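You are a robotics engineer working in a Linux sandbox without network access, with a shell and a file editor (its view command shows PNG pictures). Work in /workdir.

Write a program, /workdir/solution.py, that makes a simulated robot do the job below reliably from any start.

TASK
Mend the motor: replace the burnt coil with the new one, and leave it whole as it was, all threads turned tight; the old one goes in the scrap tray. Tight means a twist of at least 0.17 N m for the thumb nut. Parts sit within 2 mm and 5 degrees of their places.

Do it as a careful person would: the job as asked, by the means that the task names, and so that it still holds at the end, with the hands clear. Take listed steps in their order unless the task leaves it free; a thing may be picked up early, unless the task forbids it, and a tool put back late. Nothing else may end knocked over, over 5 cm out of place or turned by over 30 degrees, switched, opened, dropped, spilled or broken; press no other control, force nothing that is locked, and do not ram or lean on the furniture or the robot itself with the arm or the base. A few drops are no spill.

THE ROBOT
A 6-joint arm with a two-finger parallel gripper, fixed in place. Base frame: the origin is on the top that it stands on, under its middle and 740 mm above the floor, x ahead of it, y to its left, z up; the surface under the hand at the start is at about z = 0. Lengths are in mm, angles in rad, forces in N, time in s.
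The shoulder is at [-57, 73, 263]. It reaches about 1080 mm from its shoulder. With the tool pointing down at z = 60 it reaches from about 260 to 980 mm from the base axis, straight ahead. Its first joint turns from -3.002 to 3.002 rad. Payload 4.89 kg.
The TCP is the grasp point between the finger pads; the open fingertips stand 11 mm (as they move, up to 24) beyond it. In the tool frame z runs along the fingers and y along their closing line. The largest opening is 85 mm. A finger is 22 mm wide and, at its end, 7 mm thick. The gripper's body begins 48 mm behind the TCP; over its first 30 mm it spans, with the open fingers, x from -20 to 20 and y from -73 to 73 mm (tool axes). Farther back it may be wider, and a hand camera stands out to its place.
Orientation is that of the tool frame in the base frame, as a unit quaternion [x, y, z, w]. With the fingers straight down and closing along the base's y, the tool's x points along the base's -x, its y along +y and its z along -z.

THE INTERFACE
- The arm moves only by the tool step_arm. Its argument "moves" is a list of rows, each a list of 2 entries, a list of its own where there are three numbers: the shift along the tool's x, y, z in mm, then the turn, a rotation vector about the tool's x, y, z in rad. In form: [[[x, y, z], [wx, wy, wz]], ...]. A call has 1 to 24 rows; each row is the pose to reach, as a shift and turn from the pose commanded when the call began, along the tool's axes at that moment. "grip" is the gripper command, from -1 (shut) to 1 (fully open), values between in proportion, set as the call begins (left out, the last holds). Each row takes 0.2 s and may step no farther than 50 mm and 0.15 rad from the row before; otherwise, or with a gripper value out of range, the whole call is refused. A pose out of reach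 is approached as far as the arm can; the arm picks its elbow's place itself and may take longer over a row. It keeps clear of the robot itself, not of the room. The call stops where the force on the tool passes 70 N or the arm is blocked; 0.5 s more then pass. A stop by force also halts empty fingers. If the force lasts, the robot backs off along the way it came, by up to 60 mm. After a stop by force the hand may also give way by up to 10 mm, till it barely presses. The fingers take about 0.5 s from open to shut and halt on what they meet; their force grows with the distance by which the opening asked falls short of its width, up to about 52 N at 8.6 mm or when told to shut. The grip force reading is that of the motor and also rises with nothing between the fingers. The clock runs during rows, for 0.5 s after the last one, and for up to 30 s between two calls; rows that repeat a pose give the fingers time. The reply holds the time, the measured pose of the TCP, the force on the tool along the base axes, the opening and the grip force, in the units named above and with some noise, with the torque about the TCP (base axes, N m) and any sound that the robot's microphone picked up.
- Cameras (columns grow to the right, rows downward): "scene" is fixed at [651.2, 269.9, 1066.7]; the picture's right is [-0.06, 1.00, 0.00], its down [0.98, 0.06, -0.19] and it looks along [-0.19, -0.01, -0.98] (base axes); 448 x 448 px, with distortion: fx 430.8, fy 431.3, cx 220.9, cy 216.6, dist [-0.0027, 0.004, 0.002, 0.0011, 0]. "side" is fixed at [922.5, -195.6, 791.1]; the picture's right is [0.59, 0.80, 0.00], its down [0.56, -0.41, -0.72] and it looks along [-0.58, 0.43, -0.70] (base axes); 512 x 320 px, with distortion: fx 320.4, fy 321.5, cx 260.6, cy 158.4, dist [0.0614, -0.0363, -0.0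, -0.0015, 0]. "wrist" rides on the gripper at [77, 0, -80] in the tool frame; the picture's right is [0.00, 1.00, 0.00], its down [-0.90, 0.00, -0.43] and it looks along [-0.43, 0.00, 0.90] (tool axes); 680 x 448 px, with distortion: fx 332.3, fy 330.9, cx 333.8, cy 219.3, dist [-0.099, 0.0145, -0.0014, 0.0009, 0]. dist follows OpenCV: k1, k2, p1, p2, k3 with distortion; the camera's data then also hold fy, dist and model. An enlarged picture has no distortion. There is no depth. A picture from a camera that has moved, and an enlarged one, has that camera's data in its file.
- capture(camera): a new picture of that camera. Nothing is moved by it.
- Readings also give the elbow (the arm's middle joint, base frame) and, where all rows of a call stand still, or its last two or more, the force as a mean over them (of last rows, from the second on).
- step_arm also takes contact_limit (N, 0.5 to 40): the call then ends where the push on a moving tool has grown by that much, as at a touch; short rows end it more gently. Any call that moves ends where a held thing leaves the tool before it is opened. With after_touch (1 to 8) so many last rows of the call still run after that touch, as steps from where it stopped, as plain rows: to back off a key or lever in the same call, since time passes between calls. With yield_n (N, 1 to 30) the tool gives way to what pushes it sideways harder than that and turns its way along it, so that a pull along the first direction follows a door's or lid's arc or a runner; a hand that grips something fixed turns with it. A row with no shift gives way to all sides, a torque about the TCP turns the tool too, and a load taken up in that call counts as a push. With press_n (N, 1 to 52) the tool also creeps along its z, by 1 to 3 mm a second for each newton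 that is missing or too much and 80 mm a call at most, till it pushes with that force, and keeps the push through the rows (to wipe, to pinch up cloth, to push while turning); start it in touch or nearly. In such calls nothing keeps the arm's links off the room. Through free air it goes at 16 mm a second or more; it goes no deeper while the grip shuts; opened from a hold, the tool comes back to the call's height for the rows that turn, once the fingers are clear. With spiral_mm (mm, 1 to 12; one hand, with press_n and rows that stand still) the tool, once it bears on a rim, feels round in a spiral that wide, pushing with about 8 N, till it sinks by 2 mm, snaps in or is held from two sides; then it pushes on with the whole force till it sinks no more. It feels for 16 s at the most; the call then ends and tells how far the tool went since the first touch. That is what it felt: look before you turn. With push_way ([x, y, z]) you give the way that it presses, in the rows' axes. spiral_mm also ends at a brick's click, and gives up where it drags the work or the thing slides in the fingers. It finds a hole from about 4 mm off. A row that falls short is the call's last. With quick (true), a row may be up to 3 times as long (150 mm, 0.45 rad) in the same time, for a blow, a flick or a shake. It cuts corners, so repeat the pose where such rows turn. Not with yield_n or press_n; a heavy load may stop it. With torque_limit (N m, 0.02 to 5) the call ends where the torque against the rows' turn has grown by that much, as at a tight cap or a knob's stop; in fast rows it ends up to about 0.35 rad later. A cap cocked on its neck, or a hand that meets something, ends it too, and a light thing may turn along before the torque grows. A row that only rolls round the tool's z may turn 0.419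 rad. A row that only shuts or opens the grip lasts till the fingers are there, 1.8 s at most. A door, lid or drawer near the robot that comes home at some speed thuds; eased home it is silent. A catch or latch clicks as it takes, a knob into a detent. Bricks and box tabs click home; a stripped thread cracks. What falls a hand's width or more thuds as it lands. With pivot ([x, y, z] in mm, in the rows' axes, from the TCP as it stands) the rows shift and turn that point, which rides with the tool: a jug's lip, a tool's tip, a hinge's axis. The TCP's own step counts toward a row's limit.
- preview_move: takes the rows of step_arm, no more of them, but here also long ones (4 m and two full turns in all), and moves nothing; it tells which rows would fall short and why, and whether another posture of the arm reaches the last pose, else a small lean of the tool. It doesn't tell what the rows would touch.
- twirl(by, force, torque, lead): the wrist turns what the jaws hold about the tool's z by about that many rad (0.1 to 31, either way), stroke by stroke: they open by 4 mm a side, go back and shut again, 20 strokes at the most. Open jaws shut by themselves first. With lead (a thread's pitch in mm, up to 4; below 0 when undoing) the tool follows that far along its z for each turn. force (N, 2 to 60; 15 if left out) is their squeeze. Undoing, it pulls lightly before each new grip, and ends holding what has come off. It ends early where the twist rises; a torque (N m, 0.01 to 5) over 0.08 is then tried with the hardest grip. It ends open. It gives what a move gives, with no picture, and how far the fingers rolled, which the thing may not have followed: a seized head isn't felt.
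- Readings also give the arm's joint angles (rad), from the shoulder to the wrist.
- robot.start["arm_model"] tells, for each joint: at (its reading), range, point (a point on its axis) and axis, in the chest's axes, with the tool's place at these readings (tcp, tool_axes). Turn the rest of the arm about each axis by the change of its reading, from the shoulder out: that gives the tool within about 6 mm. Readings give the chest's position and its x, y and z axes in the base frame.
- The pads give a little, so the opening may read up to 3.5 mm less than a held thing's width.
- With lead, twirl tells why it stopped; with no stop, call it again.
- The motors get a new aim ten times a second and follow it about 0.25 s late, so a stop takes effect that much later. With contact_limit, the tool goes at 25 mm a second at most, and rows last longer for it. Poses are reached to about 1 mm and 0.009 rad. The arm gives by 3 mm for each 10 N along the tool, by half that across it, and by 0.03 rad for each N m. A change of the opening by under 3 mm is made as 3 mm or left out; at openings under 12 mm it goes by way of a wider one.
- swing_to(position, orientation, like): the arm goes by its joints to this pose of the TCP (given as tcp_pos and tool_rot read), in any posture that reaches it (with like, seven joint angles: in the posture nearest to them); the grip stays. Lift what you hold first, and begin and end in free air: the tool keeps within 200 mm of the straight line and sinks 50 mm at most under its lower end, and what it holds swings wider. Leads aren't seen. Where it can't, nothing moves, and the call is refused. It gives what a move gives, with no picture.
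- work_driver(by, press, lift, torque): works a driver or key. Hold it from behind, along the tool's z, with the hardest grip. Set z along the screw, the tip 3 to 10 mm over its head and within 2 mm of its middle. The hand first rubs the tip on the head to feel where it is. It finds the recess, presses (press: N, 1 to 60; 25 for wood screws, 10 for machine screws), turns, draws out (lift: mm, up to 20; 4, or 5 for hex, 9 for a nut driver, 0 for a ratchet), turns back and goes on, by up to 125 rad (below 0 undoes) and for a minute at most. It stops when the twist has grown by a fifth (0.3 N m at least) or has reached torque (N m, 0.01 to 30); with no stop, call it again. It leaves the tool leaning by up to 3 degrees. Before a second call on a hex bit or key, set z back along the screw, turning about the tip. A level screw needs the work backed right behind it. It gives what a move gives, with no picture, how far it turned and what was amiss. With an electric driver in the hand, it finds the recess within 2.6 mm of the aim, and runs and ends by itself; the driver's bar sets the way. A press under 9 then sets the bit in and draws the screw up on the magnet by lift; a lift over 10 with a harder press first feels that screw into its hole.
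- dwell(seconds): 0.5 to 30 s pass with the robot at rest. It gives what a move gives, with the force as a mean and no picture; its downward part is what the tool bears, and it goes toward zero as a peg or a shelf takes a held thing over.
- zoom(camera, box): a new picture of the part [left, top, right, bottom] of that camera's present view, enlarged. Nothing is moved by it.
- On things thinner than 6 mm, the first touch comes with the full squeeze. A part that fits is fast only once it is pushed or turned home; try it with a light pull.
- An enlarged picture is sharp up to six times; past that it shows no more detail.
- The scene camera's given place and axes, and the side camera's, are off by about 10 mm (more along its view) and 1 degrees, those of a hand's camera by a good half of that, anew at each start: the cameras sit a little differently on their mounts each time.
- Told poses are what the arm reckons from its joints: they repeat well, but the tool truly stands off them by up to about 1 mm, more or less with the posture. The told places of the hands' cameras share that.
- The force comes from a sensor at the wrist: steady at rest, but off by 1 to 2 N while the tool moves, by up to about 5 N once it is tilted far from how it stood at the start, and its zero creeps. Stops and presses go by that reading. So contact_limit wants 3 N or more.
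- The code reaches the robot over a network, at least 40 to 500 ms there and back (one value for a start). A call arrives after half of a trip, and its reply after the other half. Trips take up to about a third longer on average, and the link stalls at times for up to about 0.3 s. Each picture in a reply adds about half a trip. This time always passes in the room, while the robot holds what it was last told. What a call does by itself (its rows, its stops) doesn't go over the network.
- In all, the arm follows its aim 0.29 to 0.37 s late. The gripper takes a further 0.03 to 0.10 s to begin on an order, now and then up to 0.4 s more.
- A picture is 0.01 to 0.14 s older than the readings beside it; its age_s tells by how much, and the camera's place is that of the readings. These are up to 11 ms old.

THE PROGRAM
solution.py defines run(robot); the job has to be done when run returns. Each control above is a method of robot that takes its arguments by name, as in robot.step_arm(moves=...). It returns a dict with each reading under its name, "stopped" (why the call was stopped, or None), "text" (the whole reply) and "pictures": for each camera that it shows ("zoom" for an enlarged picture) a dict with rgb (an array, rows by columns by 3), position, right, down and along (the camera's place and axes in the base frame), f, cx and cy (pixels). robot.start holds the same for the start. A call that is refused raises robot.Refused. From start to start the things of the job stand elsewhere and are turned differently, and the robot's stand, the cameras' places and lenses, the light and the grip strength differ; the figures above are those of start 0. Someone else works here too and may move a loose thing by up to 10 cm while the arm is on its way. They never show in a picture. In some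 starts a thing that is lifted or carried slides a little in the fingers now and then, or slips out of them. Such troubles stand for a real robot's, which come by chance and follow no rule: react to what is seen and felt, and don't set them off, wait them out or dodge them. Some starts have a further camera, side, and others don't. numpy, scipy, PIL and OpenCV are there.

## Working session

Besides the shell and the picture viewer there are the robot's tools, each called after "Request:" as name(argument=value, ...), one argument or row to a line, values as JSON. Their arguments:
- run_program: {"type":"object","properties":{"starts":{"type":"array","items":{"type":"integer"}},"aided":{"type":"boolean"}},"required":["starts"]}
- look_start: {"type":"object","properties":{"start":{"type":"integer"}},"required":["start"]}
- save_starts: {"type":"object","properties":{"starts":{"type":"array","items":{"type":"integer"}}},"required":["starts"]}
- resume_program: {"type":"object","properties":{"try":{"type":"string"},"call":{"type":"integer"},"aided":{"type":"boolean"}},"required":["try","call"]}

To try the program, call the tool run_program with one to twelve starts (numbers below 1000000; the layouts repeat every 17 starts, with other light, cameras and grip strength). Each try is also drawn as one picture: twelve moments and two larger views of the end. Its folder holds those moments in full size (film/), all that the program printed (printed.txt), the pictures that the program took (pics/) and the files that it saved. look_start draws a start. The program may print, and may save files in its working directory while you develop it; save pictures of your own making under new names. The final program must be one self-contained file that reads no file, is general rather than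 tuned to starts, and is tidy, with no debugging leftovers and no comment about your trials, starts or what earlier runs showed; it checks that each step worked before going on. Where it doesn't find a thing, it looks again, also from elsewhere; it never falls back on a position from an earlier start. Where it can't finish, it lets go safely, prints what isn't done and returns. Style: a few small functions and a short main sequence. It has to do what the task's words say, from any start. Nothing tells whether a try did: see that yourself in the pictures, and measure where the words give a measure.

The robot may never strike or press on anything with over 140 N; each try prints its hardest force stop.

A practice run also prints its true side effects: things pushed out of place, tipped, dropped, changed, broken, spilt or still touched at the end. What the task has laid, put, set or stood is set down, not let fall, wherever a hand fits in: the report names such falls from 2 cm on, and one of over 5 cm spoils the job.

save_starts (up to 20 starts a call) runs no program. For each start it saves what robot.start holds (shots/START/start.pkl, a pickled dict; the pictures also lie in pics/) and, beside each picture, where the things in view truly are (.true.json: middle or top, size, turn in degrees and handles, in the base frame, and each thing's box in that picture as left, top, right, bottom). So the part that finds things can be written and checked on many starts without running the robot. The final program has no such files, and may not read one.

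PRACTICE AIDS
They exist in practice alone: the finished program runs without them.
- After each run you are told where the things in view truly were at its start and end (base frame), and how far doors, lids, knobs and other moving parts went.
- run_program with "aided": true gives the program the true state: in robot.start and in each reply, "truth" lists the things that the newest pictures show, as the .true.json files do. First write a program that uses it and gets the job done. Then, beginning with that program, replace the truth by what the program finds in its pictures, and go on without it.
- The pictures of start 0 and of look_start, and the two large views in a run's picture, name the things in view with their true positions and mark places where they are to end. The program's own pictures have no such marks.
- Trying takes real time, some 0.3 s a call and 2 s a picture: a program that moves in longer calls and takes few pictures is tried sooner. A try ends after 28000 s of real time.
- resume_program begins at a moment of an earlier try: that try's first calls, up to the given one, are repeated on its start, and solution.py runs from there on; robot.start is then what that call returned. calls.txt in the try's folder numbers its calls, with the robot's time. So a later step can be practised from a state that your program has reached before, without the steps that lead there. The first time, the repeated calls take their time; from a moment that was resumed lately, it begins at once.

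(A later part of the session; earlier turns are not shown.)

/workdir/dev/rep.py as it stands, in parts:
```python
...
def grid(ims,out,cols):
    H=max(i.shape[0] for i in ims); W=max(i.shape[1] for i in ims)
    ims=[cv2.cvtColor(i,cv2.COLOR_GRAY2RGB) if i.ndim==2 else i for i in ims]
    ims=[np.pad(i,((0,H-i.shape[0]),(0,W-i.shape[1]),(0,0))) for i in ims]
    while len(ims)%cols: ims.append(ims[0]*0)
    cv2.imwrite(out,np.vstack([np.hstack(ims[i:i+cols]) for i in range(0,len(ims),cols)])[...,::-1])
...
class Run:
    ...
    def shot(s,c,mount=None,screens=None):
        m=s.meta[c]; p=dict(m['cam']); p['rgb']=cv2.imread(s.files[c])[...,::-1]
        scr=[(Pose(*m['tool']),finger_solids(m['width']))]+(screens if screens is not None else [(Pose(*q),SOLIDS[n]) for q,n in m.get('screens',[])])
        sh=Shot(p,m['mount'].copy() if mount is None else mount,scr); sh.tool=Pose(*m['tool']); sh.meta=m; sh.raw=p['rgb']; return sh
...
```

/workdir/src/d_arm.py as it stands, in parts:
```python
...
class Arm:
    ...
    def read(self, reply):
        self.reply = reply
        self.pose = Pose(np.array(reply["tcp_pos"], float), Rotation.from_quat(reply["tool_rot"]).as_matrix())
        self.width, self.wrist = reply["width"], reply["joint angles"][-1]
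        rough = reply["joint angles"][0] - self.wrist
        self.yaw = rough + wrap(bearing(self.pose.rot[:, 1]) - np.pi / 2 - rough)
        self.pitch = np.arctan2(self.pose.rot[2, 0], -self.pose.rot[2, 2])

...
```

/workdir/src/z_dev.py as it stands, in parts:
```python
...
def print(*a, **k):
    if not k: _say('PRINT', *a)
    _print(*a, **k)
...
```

```bash
cd /workdir && grep -E 'examine|sight' runs/025_start4/log.txt | cut -c1-250 | head -40; grep -E 'examine cover|sight cover|sight motor|calib' runs/025_start2/log.txt runs/025_start5/log.txt | cut -c1-270 | head -40
```

```text
   3.6 #2   sight propeller [2] [404.36 250.87 119.51] tilt 0.0 yaw -30.0 0.99; [638.94 288.12 116.11] tilt 0.0 yaw 23.5 0.16; [504.82 253.83 116.66] tilt 0.0 yaw -21.5 0.13
  12.9 #7   sight propeller [4] [403.32 250.99 118.7 ] tilt 0.0 yaw -30.1 0.99
  12.9 #7   sight propeller [7] [397.43 249.59 118.54] tilt 0.0 yaw -30.1 0.99
  54.5 #31   sight motor [31] [400.55 250.81  62.24] tilt 0.0 yaw 179.7 0.86
 284.6 #143   sight scrap tray [143] [793.19 299.56  -9.99] tilt 0.0 yaw 8.2 0.85
 289.2 #147   sight scrap tray [145, 147] [785.69 292.85  -0.65] tilt 0.0 yaw 8.1 0.92
 289.2 #147  examine scrap tray [785.59 292.73  -0.  ] tilt 0.0 yaw 8.1 TRUE [785.0, 293.0, 13.0] tilt 0 yaw 8.0 z [0.0, 25.0]
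 322.1 #164   sight scrap tray [162, 164] [769.25 305.69  -0.12] tilt 0.0 yaw 98.0 0.43; [798.54 309.81  -0.18] tilt 0.0 yaw 98.1 0.41
 322.1 #164  examine scrap tray None TRUE [785.0, 293.0, 13.0] tilt 0 yaw 8.0 z [0.0, 25.0]
 324.1 #166   sight scrap tray [166] [777.92 291.99   1.55] tilt 0.0 yaw 8.0 0.47; [809.24 296.4    1.55] tilt 0.0 yaw 7.9 0.43; [1108.27  217.71    0.23] tilt 0.0 yaw 89.7 0.30
 328.1 #168   sight scrap tray [168] [777.68 291.93  -1.25] tilt 0.0 yaw 8.2 0.48; [1108.97  190.62    0.31] tilt 0.0 yaw 89.6 0.44; [806.67 296.16  -1.29] tilt 0.0 yaw 8.3 0.42
 335.3 #171   sight scrap tray [171] [783.1  292.68  -0.69] tilt 0.0 yaw 8.1 0.50; [800.64 295.02  -0.67] tilt 0.0 yaw 8.0 0.45; [1087.59   85.1     0.44] tilt 0.0 yaw 146.5 0.39
 342.5 #174   sight scrap tray [174] [792.98 299.5   -9.23] tilt 0.0 yaw 8.1 0.87; [802.08 301.52  -9.59] tilt 0.0 yaw 8.6 0.68; [403.86 582.57   0.38] tilt 0.0 yaw 136.0 0.22
 347.3 #178   sight scrap tray [176, 178] [798.13 309.94   0.48] tilt 0.0 yaw 98.2 0.41; [768.88 290.56  -0.51] tilt 0.0 yaw 8.1 0.37
 347.3 #178  examine scrap tray [785.64 292.97   0.7 ] tilt 0.5 yaw 8.1 TRUE [785.0, 293.0, 13.0] tilt 0 yaw 8.0 z [0.0, 25.0]
 353.3 #182   sight burnt coil [180, 182] [785.45 293.43   3.12] tilt 0.0 yaw 1.2 0.84
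 353.3 #182  examine burnt coil [785.45 293.43   3.12] tilt 0.0 yaw 1.2 TRUE [785.0, 293.0, 24.0] tilt 0 yaw 0.0 z [4.0, 44.0]
 360.4 #186   sight new coil [186] [616.58 170.38  -1.87] tilt 0.0 yaw -0.8 0.82; [798.49 305.63  29.34] tilt 90.0 yaw 133.1 0.60; [360.12 231.35  29.68] tilt 90.0 yaw -13.0 0.38
 365.6 #190   sight new coil [188, 190] [615.81 170.22  -0.44] tilt 0.0 yaw -1.3 0.80
 365.6 #190  examine new coil [615.81 170.13  -0.  ] tilt 0.0 yaw -1.2 TRUE [616.0, 170.0, 20.0] tilt 0 yaw -91.0 z [0.0, 40.0]
 404.2 #214   sight new coil [212, 214] [400.12 251.75  37.07] tilt 0.0 yaw -7.6 0.52; [454.95 243.9   65.97] tilt 90.0 yaw -86.5 0.20
 404.2 #214  examine new coil None TRUE [400.0, 251.0, 58.0] tilt 0 yaw -91.0 z [38.0, 78.0]
 414.2 #222   sight new coil [220, 222] [400.08 251.63  37.41] tilt 0.0 yaw -0.2 0.52; [416.92 241.13  63.71] tilt 90.0 yaw 92.4 0.16
 414.2 #222  examine new coil None TRUE [400.0, 251.0, 58.0] tilt 0 yaw -91.0 z [38.0, 78.0]
 416.6 #224   sight new coil [224] [263.22 -65.7   -2.45] tilt 0.0 yaw 5.2 0.41; [349.49 202.64  29.16] tilt 90.0 yaw -179.8 0.39; [579.12 374.5   29.65] tilt 90.0 yaw -9.1 0.31
 416.6 #224   sight new coil [224] [417.2  246.75  55.3 ] tilt 90.0 yaw 53.2 0.46; [455.57 240.71  55.01] tilt 90.0 yaw -105.2 0.45; [449.4  281.27  52.9 ] tilt 90.0 yaw -51.1 0.38
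 416.6 #224   sight new coil [224] [400.08 251.73  36.81] tilt 0.0 yaw 1.8 0.95; [412.65 271.98  67.19] tilt 90.0 yaw 89.7 0.37; [445.79 220.11  64.44] tilt 90.0 yaw -132.5 0.35
 422.4 #228   sight new coil [226, 228] [399.9  251.75  38.39] tilt 0.0 yaw -5.1 0.53; [454.83 243.86  65.61] tilt 90.0 yaw -86.5 0.22
 422.4 #228  examine new coil None TRUE [400.0, 251.0, 58.0] tilt 0 yaw -91.0 z [38.0, 78.0]
 427.0 #230   sight new coil [230] [446.59 293.45  29.01] tilt 90.0 yaw -2.0 0.39; [329.29 223.12  29.68] tilt 90.0 yaw 89.4 0.36; [471.99 223.42  29.31] tilt 90.0 yaw -89.1 0.31
 427.0 #230   sight new coil [230] [446.07 237.76  54.62] tilt 90.0 yaw 0.9 0.30; [345.09 271.85  54.42] tilt 90.0 yaw 52.5 0.24; [425.29 248.79  52.94] tilt 90.0 yaw 128.5 0.22
 427.0 #230   sight new coil [230] [400.41 251.36  36.26] tilt 0.0 yaw 9.5 0.96; [441.97 248.69  39.84] tilt 0.0 yaw 2.3 0.26; [359.3  248.11  40.63] tilt 0.0 yaw -0.5 0.24
 433.1 #234   sight new coil [232, 234] [399.77 251.11  38.17] tilt 0.0 yaw -5.1 0.81; [428.08 236.21  71.15] tilt 90.0 yaw 0.9 0.23
 433.1 #234  examine new coil [399.77 251.11  38.17] tilt 0.0 yaw -5.1 TRUE [400.0, 251.0, 58.0] tilt 0 yaw -91.0 z [38.0, 78.0]
 467.4 #252   sight new coil [250, 252] [400.21 251.68  32.75] tilt 0.0 yaw -0.6 0.48; [416.55 240.35  62.45] tilt 90.0 yaw 89.8 0.19
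 467.4 #252  examine new coil None TRUE [400.0, 251.0, 58.0] tilt 0 yaw -91.0 z [38.0, 78.0]
 477.4 #260   sight new coil [258, 260] [400.5  251.84  31.85] tilt 0.0 yaw -7.7 0.56; [456.33 241.19  62.95] tilt 90.0 yaw -89.6 0.17
 477.4 #260  examine new coil None TRUE [400.0, 251.0, 58.0] tilt 0 yaw -91.0 z [38.0, 78.0]
 479.8 #262   sight new coil [262] [324.69 224.31  29.03] tilt 90.0 yaw 90.4 0.39; [254.88 -77.61  26.73] tilt 90.0 yaw 160.5 0.39; [576.89 335.24  28.82] tilt 90.0 yaw 171.5 0.32
 479.8 #262   sight new coil [262] [449.43 281.09  53.09] tilt 90.0 yaw -51.4 0.43; [449.66 222.03  54.92] tilt 90.0 yaw -127.8 0.41; [455.95 262.07  54.12] tilt 90.0 yaw -74.6 0.39
runs/025_start2/log.txt:  12.5 #7   calib [400.66 199.82 116.  ] tilt 0.0 yaw -30.3 0.98 [-1.36 -3.93  4.09] [-0.26 -0.28 -0.11]
runs/025_start2/log.txt:  52.6 #31   sight motor [31] [400.99 220.39  60.98] tilt 0.0 yaw 119.8 0.20
runs/025_start2/log.txt:  52.6 #31   calib [400.86 199.96  63.  ] tilt 0.0 yaw -60.2 0.54 [-1.75 -3.75  2.28] [-0.32 -0.18 -0.22]
runs/025_start2/log.txt:  73.0 #43   sight motor [43] [400.75 220.85  62.35] tilt 0.0 yaw 119.8 0.22
runs/025_start2/log.txt:  73.0 #43   calib [400.65 200.17  63.  ] tilt 0.0 yaw -60.1 0.54 [-2.33 -3.98  2.27] [-0.38 -0.02 -0.24]
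runs/025_start2/log.txt:  93.3 #55   sight motor [55] [400.72 220.34  61.93] tilt 0.0 yaw 119.8 0.24
runs/025_start2/log.txt:  93.3 #55   calib [400.7  199.85  63.  ] tilt 0.0 yaw -60.0 0.54 [-1.84 -3.28  2.63] [-0.18 -0.15 -0.37]
runs/025_start2/log.txt: 113.5 #67   sight motor [67] [400.6  220.69  62.42] tilt 0.0 yaw 120.0 0.21
runs/025_start2/log.txt: 113.5 #67   calib [400.69 199.99  63.  ] tilt 0.0 yaw -60.0 0.54 [-1.82 -3.68  2.03] [-0.3  -0.13 -0.35]
runs/025_start2/log.txt: 133.6 #79   sight motor [79] [401.01 220.85  62.91] tilt 0.0 yaw -179.9 0.22
runs/025_start2/log.txt: 133.6 #79   calib [400.82 199.95  63.  ] tilt 0.0 yaw -0.2 0.89 [-2.19 -3.96  2.7 ] [-0.35 -0.09 -0.23]
runs/025_start2/log.txt: 626.3 #366   sight cover [364, 366] [616.22  10.23  -0.35] tilt 0.0 yaw 0.4 0.93; [641.71  11.59  -0.84] tilt 0.0 yaw 28.6 0.15
runs/025_start2/log.txt: 626.3 #366  examine cover [616.15  10.23  -0.  ] tilt 0.0 yaw 0.4 TRUE [615.0, 10.0, 18.0] tilt 0 yaw 0.0 z [0.0, 35.0]
runs/025_start2/log.txt: 664.3 #390   sight cover [388, 390] [419.26 168.73  62.32] tilt 0.0 yaw 120.0 0.28; [373.9  206.27  61.56] tilt 0.0 yaw 46.0 0.21
runs/025_start2/log.txt: 664.3 #390  examine cover None TRUE [400.0, 200.0, 81.0] tilt 0 yaw 0.0 z [63.0, 98.0]
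runs/025_start2/log.txt: 674.5 #398   sight cover [396, 398] [383.12 168.69  62.17] tilt 0.0 yaw -179.8 0.29; [374.44 205.98  61.38] tilt 0.0 yaw 45.1 0.23
runs/025_start2/log.txt: 674.5 #398  examine cover None TRUE [400.0, 200.0, 81.0] tilt 0 yaw 0.0 z [63.0, 98.0]
runs/025_start2/log.txt: 677.2 #400   sight cover [400] [382.07 527.72  35.63] tilt 180.0 yaw 127.2 0.42; [455.27 457.06  35.08] tilt 180.0 yaw -6.9 0.42; [409.65 520.33  35.3 ] tilt 180.0 yaw 179.2 0.36
runs/025_start2/log.txt: 677.2 #400   sight cover [400] [447.38 184.96  25.41] tilt 0.0 yaw 148.2 0.36; [425.1  249.26  25.28] tilt 0.0 yaw 27.8 0.24; [437.13 132.7   28.4 ] tilt 0.0 yaw 148.6 0.20
runs/025_start2/log.txt: 677.2 #400   sight cover [400] [401.07 200.27  62.82] tilt 0.0 yaw -0.1 0.93; [419.41 189.71  61.48] tilt 0.0 yaw 119.7 0.37; [373.61 205.49  62.1 ] tilt 0.0 yaw 48.1 0.25
runs/025_start2/log.txt: 684.1 #404   sight cover [402, 404] [383.09 168.81  62.39] tilt 0.0 yaw 179.9 0.29; [371.74 205.94  61.11] tilt 0.0 yaw 41.0 0.17
runs/025_start2/log.txt: 684.1 #404  examine cover None TRUE [400.0, 200.0, 81.0] tilt 0 yaw 0.0 z [63.0, 98.0]
runs/025_start2/log.txt: 689.0 #406   sight cover [406] [285.54 477.69   0.43] tilt 0.0 yaw 142.9 0.50; [256.55 469.74  35.1 ] tilt 180.0 yaw 81.8 0.48; [457.15 455.96  34.69] tilt 180.0 yaw 42.0 0.44
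runs/025_start2/log.txt: 689.0 #406   sight cover [406] [457.18 225.31  24.15] tilt 0.0 yaw 28.7 0.23; [422.86 236.48  24.35] tilt 0.0 yaw 54.7 0.19; [336.4  217.53  59.52] tilt 180.0 yaw 95.6 0.16
runs/025_start2/log.txt: 689.0 #406   sight cover [406] [400.86 200.51  63.07] tilt 0.0 yaw 179.8 0.94; [400.91 221.9   60.76] tilt 0.0 yaw 0.3 0.42; [418.81 168.95  61.93] tilt 0.0 yaw 119.2 0.29
runs/025_start2/log.txt: 695.5 #410   sight cover [408, 410] [400.45 179.67  88.88] tilt 180.0 yaw -0.1 0.33; [436.88 200.2   62.88] tilt 0.0 yaw 119.1 0.28
runs/025_start2/log.txt: 695.5 #410  examine cover None TRUE [400.0, 200.0, 81.0] tilt 0 yaw 0.0 z [63.0, 98.0]
runs/025_start2/log.txt: 701.9 #414   sight cover [412, 414] [289.78 445.97  33.8 ] tilt 180.0 yaw 56.4 0.28; [310.96 460.29  35.94] tilt 180.0 yaw 108.2 0.27
runs/025_start2/log.txt: 701.9 #414  examine cover None TRUE [400.0, 200.0, 81.0] tilt 0 yaw 0.0 z [63.0, 98.0]
runs/025_start2/log.txt: 709.8 #417   sight cover [417] [403.43 236.2   34.76] tilt 180.0 yaw -177.7 0.26; [431.54  32.81  35.13] tilt 180.0 yaw 5.9 0.25; [594.73 340.2   35.24] tilt 180.0 yaw 101.0 0.22
runs/025_start2/log.txt: 709.8 #417   sight cover [417] [423.75 158.68  60.25] tilt 180.0 yaw 114.1 0.26; [400.71 239.95  60.66] tilt 180.0 yaw 179.9 0.25; [409.46 153.27  60.09] tilt 180.0 yaw 144.4 0.21
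runs/025_start2/log.txt: 709.8 #417   sight cover [417] [400.76 199.64  62.71] tilt 0.0 yaw 179.8 0.92; [400.61 178.47  60.97] tilt 0.0 yaw 179.6 0.42; [400.76 220.27  61.39] tilt 0.0 yaw 60.0 0.38
runs/025_start2/log.txt: 716.6 #421   sight cover [419, 421] [419.22 189.27  63.01] tilt 0.0 yaw -0.2 0.30; [432.7 205.4  63.1] tilt 0.0 yaw 20.1 0.20
runs/025_start2/log.txt: 716.6 #421  examine cover None TRUE [400.0, 200.0, 81.0] tilt 0 yaw 0.0 z [63.0, 98.0]
runs/025_start2/log.txt: 724.5 #424   sight cover [424] [342.63 558.86  35.93] tilt 180.0 yaw 119.4 0.62; [452.33 453.    34.99] tilt 180.0 yaw 179.9 0.45; [381.09 534.66  35.04] tilt 180.0 yaw 170.3 0.43
runs/025_start2/log.txt: 724.5 #424   sight cover [424] [457.73 177.52  24.62] tilt 0.0 yaw 78.8 0.31; [503.19 167.55  60.36] tilt 180.0 yaw 139.4 0.22; [466.69 178.3   59.92] tilt 180.0 yaw 91.6 0.21
runs/025_start2/log.txt: 724.5 #424   sight cover [424] [400.65 200.45  63.09] tilt 0.0 yaw 179.8 0.92; [381.7  187.53  98.33] tilt 180.0 yaw 169.9 0.41; [418.42 168.46  63.  ] tilt 0.0 yaw 59.0 0.32
runs/025_start2/log.txt: 731.6 #428   sight cover [426, 428] [400.6  200.6   62.14] tilt 0.0 yaw 179.9 0.94; [437.06 200.08  62.22] tilt 0.0 yaw 58.8 0.30
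runs/025_start2/log.txt: 731.6 #428  examine cover [400.6  200.6   62.14] tilt 0.0 yaw 179.9 TRUE [400.0, 200.0, 81.0] tilt 0 yaw 0.0 z [63.0, 98.0]
runs/025_start2/log.txt: 767.3 #447   sight cover [445, 447] [401.21 200.33  63.1 ] tilt 0.0 yaw -0.2 0.92; [371.47 205.9   61.93] tilt 0.0 yaw 41.3 0.18
```

```bash
cd /workdir && grep -E 'PRINT|examine new|STEP' runs/025_start1/log.txt | cut -c1-220 | head -40; cat > dev/t2.py <<'EOF'
exec(open('/workdir/dev/rep.py').read())
R=Run('025_start4'); ims=[]
for c in (188,190,212,214,232,234):
    ims.append(cv2.resize(R.shot(c).raw,(680,448)))
grid(ims,'/workdir/v/a.png',2)
print(R.shot(188).raw.shape)
EOF
python3 dev/t2.py
```

```text
   0.0 #0 STEP locate_motor
  13.8 #7 STEP remove propeller
  41.5 #21 STEP measure_motor
  59.5 #31 STEP remove thumb nut
 167.1 #77 STEP remove thumb nut
 274.2 #126 STEP remove cover
 307.0 #142 STEP scrap_old_coil
 405.1 #199 PRINT Trouble: the burnt coil is not in the scrap tray.
 566.9 #296 STEP fit_new_coil
 581.2 #304  examine new coil [618.44 125.28  -0.  ] tilt 0.0 yaw 0.6 TRUE [619.0, 125.0, 20.0] tilt 0 yaw -139.0 z [0.0, 40.0]
 600.1 #314 PRINT Trouble: the new coil slipped out of the fingers.
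 613.0 #323  examine new coil None TRUE [639.0, 136.0, 29.0] tilt 90 yaw -85.0 z [-12.0, 70.0]
 622.8 #329  examine new coil None TRUE [639.0, 136.0, 29.0] tilt 90 yaw -85.0 z [-12.0, 70.0]
 644.5 #338  examine new coil None TRUE [639.0, 136.0, 29.0] tilt 90 yaw -85.0 z [-12.0, 70.0]
 659.7 #345  examine new coil None TRUE [639.0, 136.0, 29.0] tilt 90 yaw -85.0 z [-12.0, 70.0]
 671.4 #351  examine new coil None TRUE [639.0, 136.0, 29.0] tilt 90 yaw -85.0 z [-12.0, 70.0]
 687.8 #359  examine new coil None TRUE [639.0, 136.0, 29.0] tilt 90 yaw -85.0 z [-12.0, 70.0]
 700.4 #365  examine new coil None TRUE [639.0, 136.0, 29.0] tilt 90 yaw -85.0 z [-12.0, 70.0]
 708.7 #368 PRINT Trouble: the new coil was not found.
 723.6 #376  examine new coil None TRUE [639.0, 136.0, 29.0] tilt 90 yaw -85.0 z [-12.0, 70.0]
 733.6 #382  examine new coil None TRUE [639.0, 136.0, 29.0] tilt 90 yaw -85.0 z [-12.0, 70.0]
 744.8 #388  examine new coil None TRUE [639.0, 136.0, 29.0] tilt 90 yaw -85.0 z [-12.0, 70.0]
 760.5 #395  examine new coil None TRUE [639.0, 136.0, 29.0] tilt 90 yaw -85.0 z [-12.0, 70.0]
 775.4 #402  examine new coil None TRUE [639.0, 136.0, 29.0] tilt 90 yaw -85.0 z [-12.0, 70.0]
 786.9 #408  examine new coil None TRUE [639.0, 136.0, 29.0] tilt 90 yaw -85.0 z [-12.0, 70.0]
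 802.9 #416  examine new coil None TRUE [639.0, 136.0, 29.0] tilt 90 yaw -85.0 z [-12.0, 70.0]
 817.2 #421 PRINT Trouble: the new coil was not found.
 832.0 #429  examine new coil None TRUE [639.0, 136.0, 29.0] tilt 90 yaw -85.0 z [-12.0, 70.0]
 842.0 #435  examine new coil None TRUE [639.0, 136.0, 29.0] tilt 90 yaw -85.0 z [-12.0, 70.0]
 853.4 #441  examine new coil None TRUE [639.0, 136.0, 29.0] tilt 90 yaw -85.0 z [-12.0, 70.0]
 869.1 #448  examine new coil None TRUE [639.0, 136.0, 29.0] tilt 90 yaw -85.0 z [-12.0, 70.0]
 884.4 #455  examine new coil None TRUE [639.0, 136.0, 29.0] tilt 90 yaw -85.0 z [-12.0, 70.0]
 896.0 #461  examine new coil None TRUE [639.0, 136.0, 29.0] tilt 90 yaw -85.0 z [-12.0, 70.0]
 912.1 #469  examine new coil None TRUE [639.0, 136.0, 29.0] tilt 90 yaw -85.0 z [-12.0, 70.0]
 924.7 #475  examine new coil None TRUE [639.0, 136.0, 29.0] tilt 90 yaw -85.0 z [-12.0, 70.0]
 933.1 #478 PRINT Trouble: the new coil was not found.
 947.7 #486  examine new coil None TRUE [639.0, 136.0, 29.0] tilt 90 yaw -85.0 z [-12.0, 70.0]
 957.7 #492  examine new coil None TRUE [639.0, 136.0, 29.0] tilt 90 yaw -85.0 z [-12.0, 70.0]
 979.9 #501  examine new coil None TRUE [639.0, 136.0, 29.0] tilt 90 yaw -85.0 z [-12.0, 70.0]
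 995.2 #508  examine new coil None TRUE [639.0, 136.0, 29.0] tilt 90 yaw -85.0 z [-12.0, 70.0]
(449, 680, 3)
```

View /workdir/v/a.png

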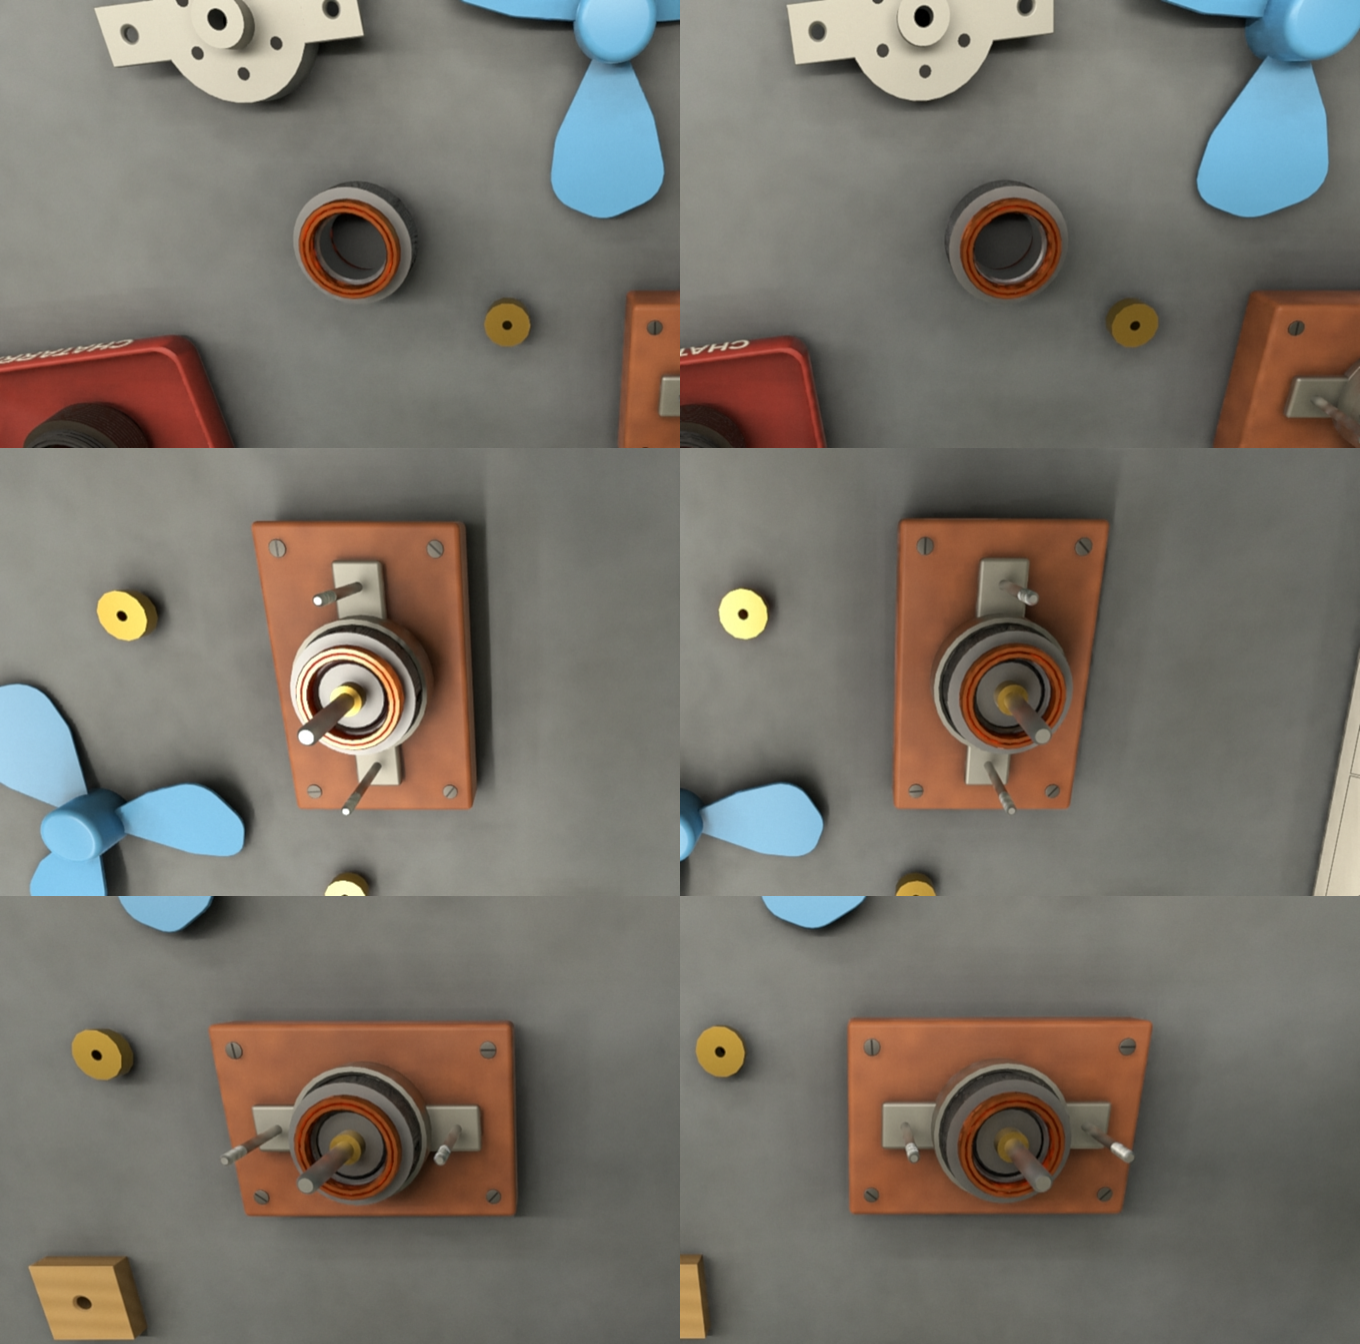

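```bash
cd /workdir && grep -E 'sight|examine' runs/025_start1/log.txt | sed -n '/^ 3[4-9]/p;/^ 40/p;/^ 6[0-5]/p' | cut -c1-250; cat > dev/t2.py <<'EOF'
exec(open('/workdir/dev/rep.py').read())
R=Run('025_start1'); ims=[]
cs=[c for c in sorted(R.meta) if 314<c<340]; print([(c,R.meta[c]['at']) for c in cs])
for c in [c for c in cs if R.meta[c]['at'] is not None][:4]:
    ims.append(cv2.resize(R.shot(c).raw,(680,448)))
grid(ims,'/workdir/v/a.png',2)
EOF
python3 dev/t2.py
```

```text
 353.4 #166   sight scrap tray [164, 166] [764.2  172.53  -0.82] tilt 0.0 yaw 103.1 0.44; [697.55 141.9   -0.07] tilt 0.0 yaw 13.1 0.23
 353.4 #166  examine scrap tray None TRUE [782.0, 161.0, 13.0] tilt 0 yaw 13.0 z [0.0, 25.0]
 355.7 #168   sight scrap tray [168] [1109.94  -37.35    0.97] tilt 0.0 yaw 161.4 0.55; [772.8  159.6    1.67] tilt 0.0 yaw 13.1 0.48; [803.76 166.84   1.69] tilt 0.0 yaw 13.2 0.42
 360.6 #172   sight scrap tray [170, 172] [1107.29 -133.09    0.51] tilt 0.0 yaw 90.7 0.40; [1093.34   49.75   19.51] tilt 0.0 yaw 90.1 0.38
 360.6 #172  examine scrap tray [1091.83   49.6    24.72] tilt 8.3 yaw 96.4 TRUE [782.0, 161.0, 13.0] tilt 0 yaw 13.0 z [0.0, 25.0]
 366.8 #176   sight burnt coil [174, 176] [759.76 162.7   28.2 ] tilt 90.0 yaw 88.8 0.29
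 366.8 #176  examine burnt coil None TRUE [783.0, 160.0, 24.0] tilt 0 yaw 3.0 z [4.0, 44.0]
 369.4 #178   sight burnt coil [178] [783.16 161.25   0.76] tilt 0.0 yaw 9.5 0.90; [1054.75   37.47   29.77] tilt 90.0 yaw 164.0 0.50; [631.63 429.27  29.54] tilt 90.0 yaw 139.5 0.48
 369.4 #178   sight burnt coil [178] 
 369.4 #178   sight burnt coil [178] 
 374.5 #182   sight burnt coil [180, 182] [780.98 164.36  -4.23] tilt 0.0 yaw 7.1 0.27
 374.5 #182  examine burnt coil None TRUE [783.0, 160.0, 24.0] tilt 0 yaw 3.0 z [4.0, 44.0]
 379.0 #184   sight burnt coil [184] [628.32 461.24  -0.34] tilt 0.0 yaw 2.9 0.64; [660.99 454.5   30.17] tilt 90.0 yaw -76.1 0.56; [628.35 107.2   26.73] tilt 90.0 yaw -164.0 0.49
 379.0 #184   sight burnt coil [184] [399.12 201.07  55.11] tilt 90.0 yaw 72.2 0.55; [428.4  182.35  53.61] tilt 90.0 yaw 179.1 0.26; [464.75 249.75  53.69] tilt 90.0 yaw -50.1 0.16
 379.0 #184   sight burnt coil [184] [410.94 180.88  67.29] tilt 90.0 yaw 118.8 0.51; [443.23 209.65  37.52] tilt 0.0 yaw 5.9 0.21; [437.63 229.06  67.83] tilt 90.0 yaw 94.9 0.20
 386.5 #188   sight burnt coil [186, 188] [618.71 438.78  29.22] tilt 90.0 yaw -94.3 0.27; [624.17 430.47  34.02] tilt 90.0 yaw 92.2 0.24
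 386.5 #188  examine burnt coil None TRUE [783.0, 160.0, 24.0] tilt 0 yaw 3.0 z [4.0, 44.0]
 391.8 #192   sight burnt coil [190, 192] [613.29 416.11  30.52] tilt 90.0 yaw 178.2 0.23; [660.65 431.58  25.91] tilt 90.0 yaw -89.4 0.22
 391.8 #192  examine burnt coil None TRUE [783.0, 160.0, 24.0] tilt 0 yaw 3.0 z [4.0, 44.0]
 399.7 #195   sight burnt coil [195] [783.15 161.1    1.75] tilt 0.0 yaw -7.0 1.00; [1055.92   86.02   28.66] tilt 90.0 yaw 152.5 0.39; [1072.89   77.85   29.65] tilt 90.0 yaw 150.4 0.34
 399.7 #195   sight burnt coil [195] [409.75 200.96  25.91] tilt 0.0 yaw -6.4 0.35; [459.71 226.75  54.1 ] tilt 90.0 yaw -91.3 0.30; [445.83 241.1   22.79] tilt 0.0 yaw 15.6 0.23
 399.7 #195   sight burnt coil [195] [469.85 226.67  66.56] tilt 90.0 yaw -90.1 0.37; [428.42 181.19  66.75] tilt 90.0 yaw 159.1 0.28; [457.76 242.41  37.79] tilt 0.0 yaw 17.4 0.25
 405.1 #199   sight burnt coil [197, 199] [783.43 160.41   2.25] tilt 0.0 yaw 2.6 0.75; [790.21 158.3   40.95] tilt 90.0 yaw -4.4 0.19
 405.1 #199  examine burnt coil [783.45 159.79   0.  ] tilt 0.0 yaw 3.9 TRUE [783.0, 160.0, 24.0] tilt 0 yaw 3.0 z [4.0, 44.0]
 613.0 #323   sight new coil [321, 323] [507.91 173.36  19.94] tilt 90.0 yaw -90.3 0.25; [467.01 193.99  27.75] tilt 90.0 yaw 89.9 0.19
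 613.0 #323  examine new coil None TRUE [639.0, 136.0, 29.0] tilt 90 yaw -85.0 z [-12.0, 70.0]
 616.0 #325   sight new coil [325] [618.41 135.66  31.13] tilt 90.0 yaw 94.2 0.65; [802.96 188.75  28.42] tilt 90.0 yaw -166.9 0.47; [794.6  151.04  29.82] tilt 90.0 yaw 61.3 0.43
 616.0 #325   sight new coil [325] [448.79 191.23  53.94] tilt 90.0 yaw 0.1 0.25; [394.01 151.43  54.3 ] tilt 90.0 yaw 178.8 0.23; [471.34 195.88  55.2 ] tilt 90.0 yaw -88.5 0.22
 616.0 #325   sight new coil [325] [430.09 175.83  68.51] tilt 90.0 yaw 90.4 0.25; [392.98 151.83  66.81] tilt 90.0 yaw 178.8 0.25; [430.16 194.54  67.29] tilt 90.0 yaw 90.9 0.22
 622.8 #329   sight new coil [327, 329] [659.78 138.53  29.44] tilt 90.0 yaw -86.1 0.50; [588.9  133.04  28.4 ] tilt 90.0 yaw 94.8 0.23
 622.8 #329  examine new coil None TRUE [639.0, 136.0, 29.0] tilt 90 yaw -85.0 z [-12.0, 70.0]
 627.7 #331   sight new coil [331] [812.13 210.48  30.85] tilt 90.0 yaw -36.0 0.37; [358.07 185.24  28.77] tilt 90.0 yaw -9.3 0.30; [817.13 151.34  29.4 ] tilt 90.0 yaw 19.4 0.27
 627.7 #331   sight new coil [331] [438.99 212.88  54.63] tilt 90.0 yaw 91.2 0.30; [455.19 184.34  53.74] tilt 90.0 yaw 1.1 0.27; [439.51 200.33  53.94] tilt 90.0 yaw 92.2 0.23
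 627.7 #331   sight new coil [331] [456.82 182.32  66.12] tilt 90.0 yaw -0.3 0.27; [440.4  208.14  67.14] tilt 90.0 yaw 93.6 0.27; [439.84 173.68  66.83] tilt 90.0 yaw 88.5 0.23
 637.2 #334   sight new coil [334] [620.99 135.88  27.47] tilt 90.0 yaw 91.0 0.58; [453.71 194.96  29.2 ] tilt 90.0 yaw -1.2 0.39; [730.66 117.    -0.28] tilt 0.0 yaw -10.2 0.31
 637.2 #334   sight new coil [334] [456.57 200.56  53.85] tilt 90.0 yaw 0.2 0.28; [456.58 250.44  54.83] tilt 90.0 yaw -0.4 0.26; [479.42 194.28  54.19] tilt 90.0 yaw -90.3 0.18
 637.2 #334   sight new coil [334] [441.09 184.85  69.76] tilt 90.0 yaw 90.4 0.31; [440.95 225.95  67.95] tilt 90.0 yaw 90.0 0.26; [480.97 196.45  68.18] tilt 90.0 yaw -92.4 0.19
 644.5 #338   sight new coil [336, 338] [660.13 138.19  29.37] tilt 90.0 yaw -85.8 0.50; [588.42 133.49  32.8 ] tilt 90.0 yaw 94.9 0.21
 644.5 #338  examine new coil None TRUE [639.0, 136.0, 29.0] tilt 90 yaw -85.0 z [-12.0, 70.0]
 652.8 #341   sight new coil [341] [659.58 138.72  28.68] tilt 90.0 yaw -85.0 0.67; [740.06  88.7   29.24] tilt 90.0 yaw -168.3 0.47; [820.98 148.38  28.98] tilt 90.0 yaw 12.5 0.37
 652.8 #341   sight new coil [341] [437.97 211.97  53.95] tilt 90.0 yaw 91.6 0.37; [477.86 163.92  53.97] tilt 90.0 yaw -89.2 0.37; [369.28 176.64  53.51] tilt 90.0 yaw -15.8 0.27
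 652.8 #341   sight new coil [341] [438.32 159.93  67.68] tilt 90.0 yaw 90.8 0.38; [438.37 206.33  66.86] tilt 90.0 yaw 91.2 0.37; [438.51 187.48  67.77] tilt 90.0 yaw 90.4 0.36
 659.7 #345   sight new coil [343, 345] [658.88 138.57  30.56] tilt 90.0 yaw -84.0 0.51; [650.96 136.1   34.2 ] tilt 90.0 yaw 95.0 0.21
 659.7 #345  examine new coil None TRUE [639.0, 136.0, 29.0] tilt 90 yaw -85.0 z [-12.0, 70.0]
[(319, None), (321, array([516.1 , 160.4 ,  19.55])), (323, array([516.1 , 160.4 ,  19.55])), (325, None), (327, array([637.91, 137.09,  21.68])), (329, array([637.91, 137.09,  21.68])), (331, None), (334, None), (336, array([640.54, 136.22,  19.55])), (338, array([640.54, 136.22,  19.55]))]
```

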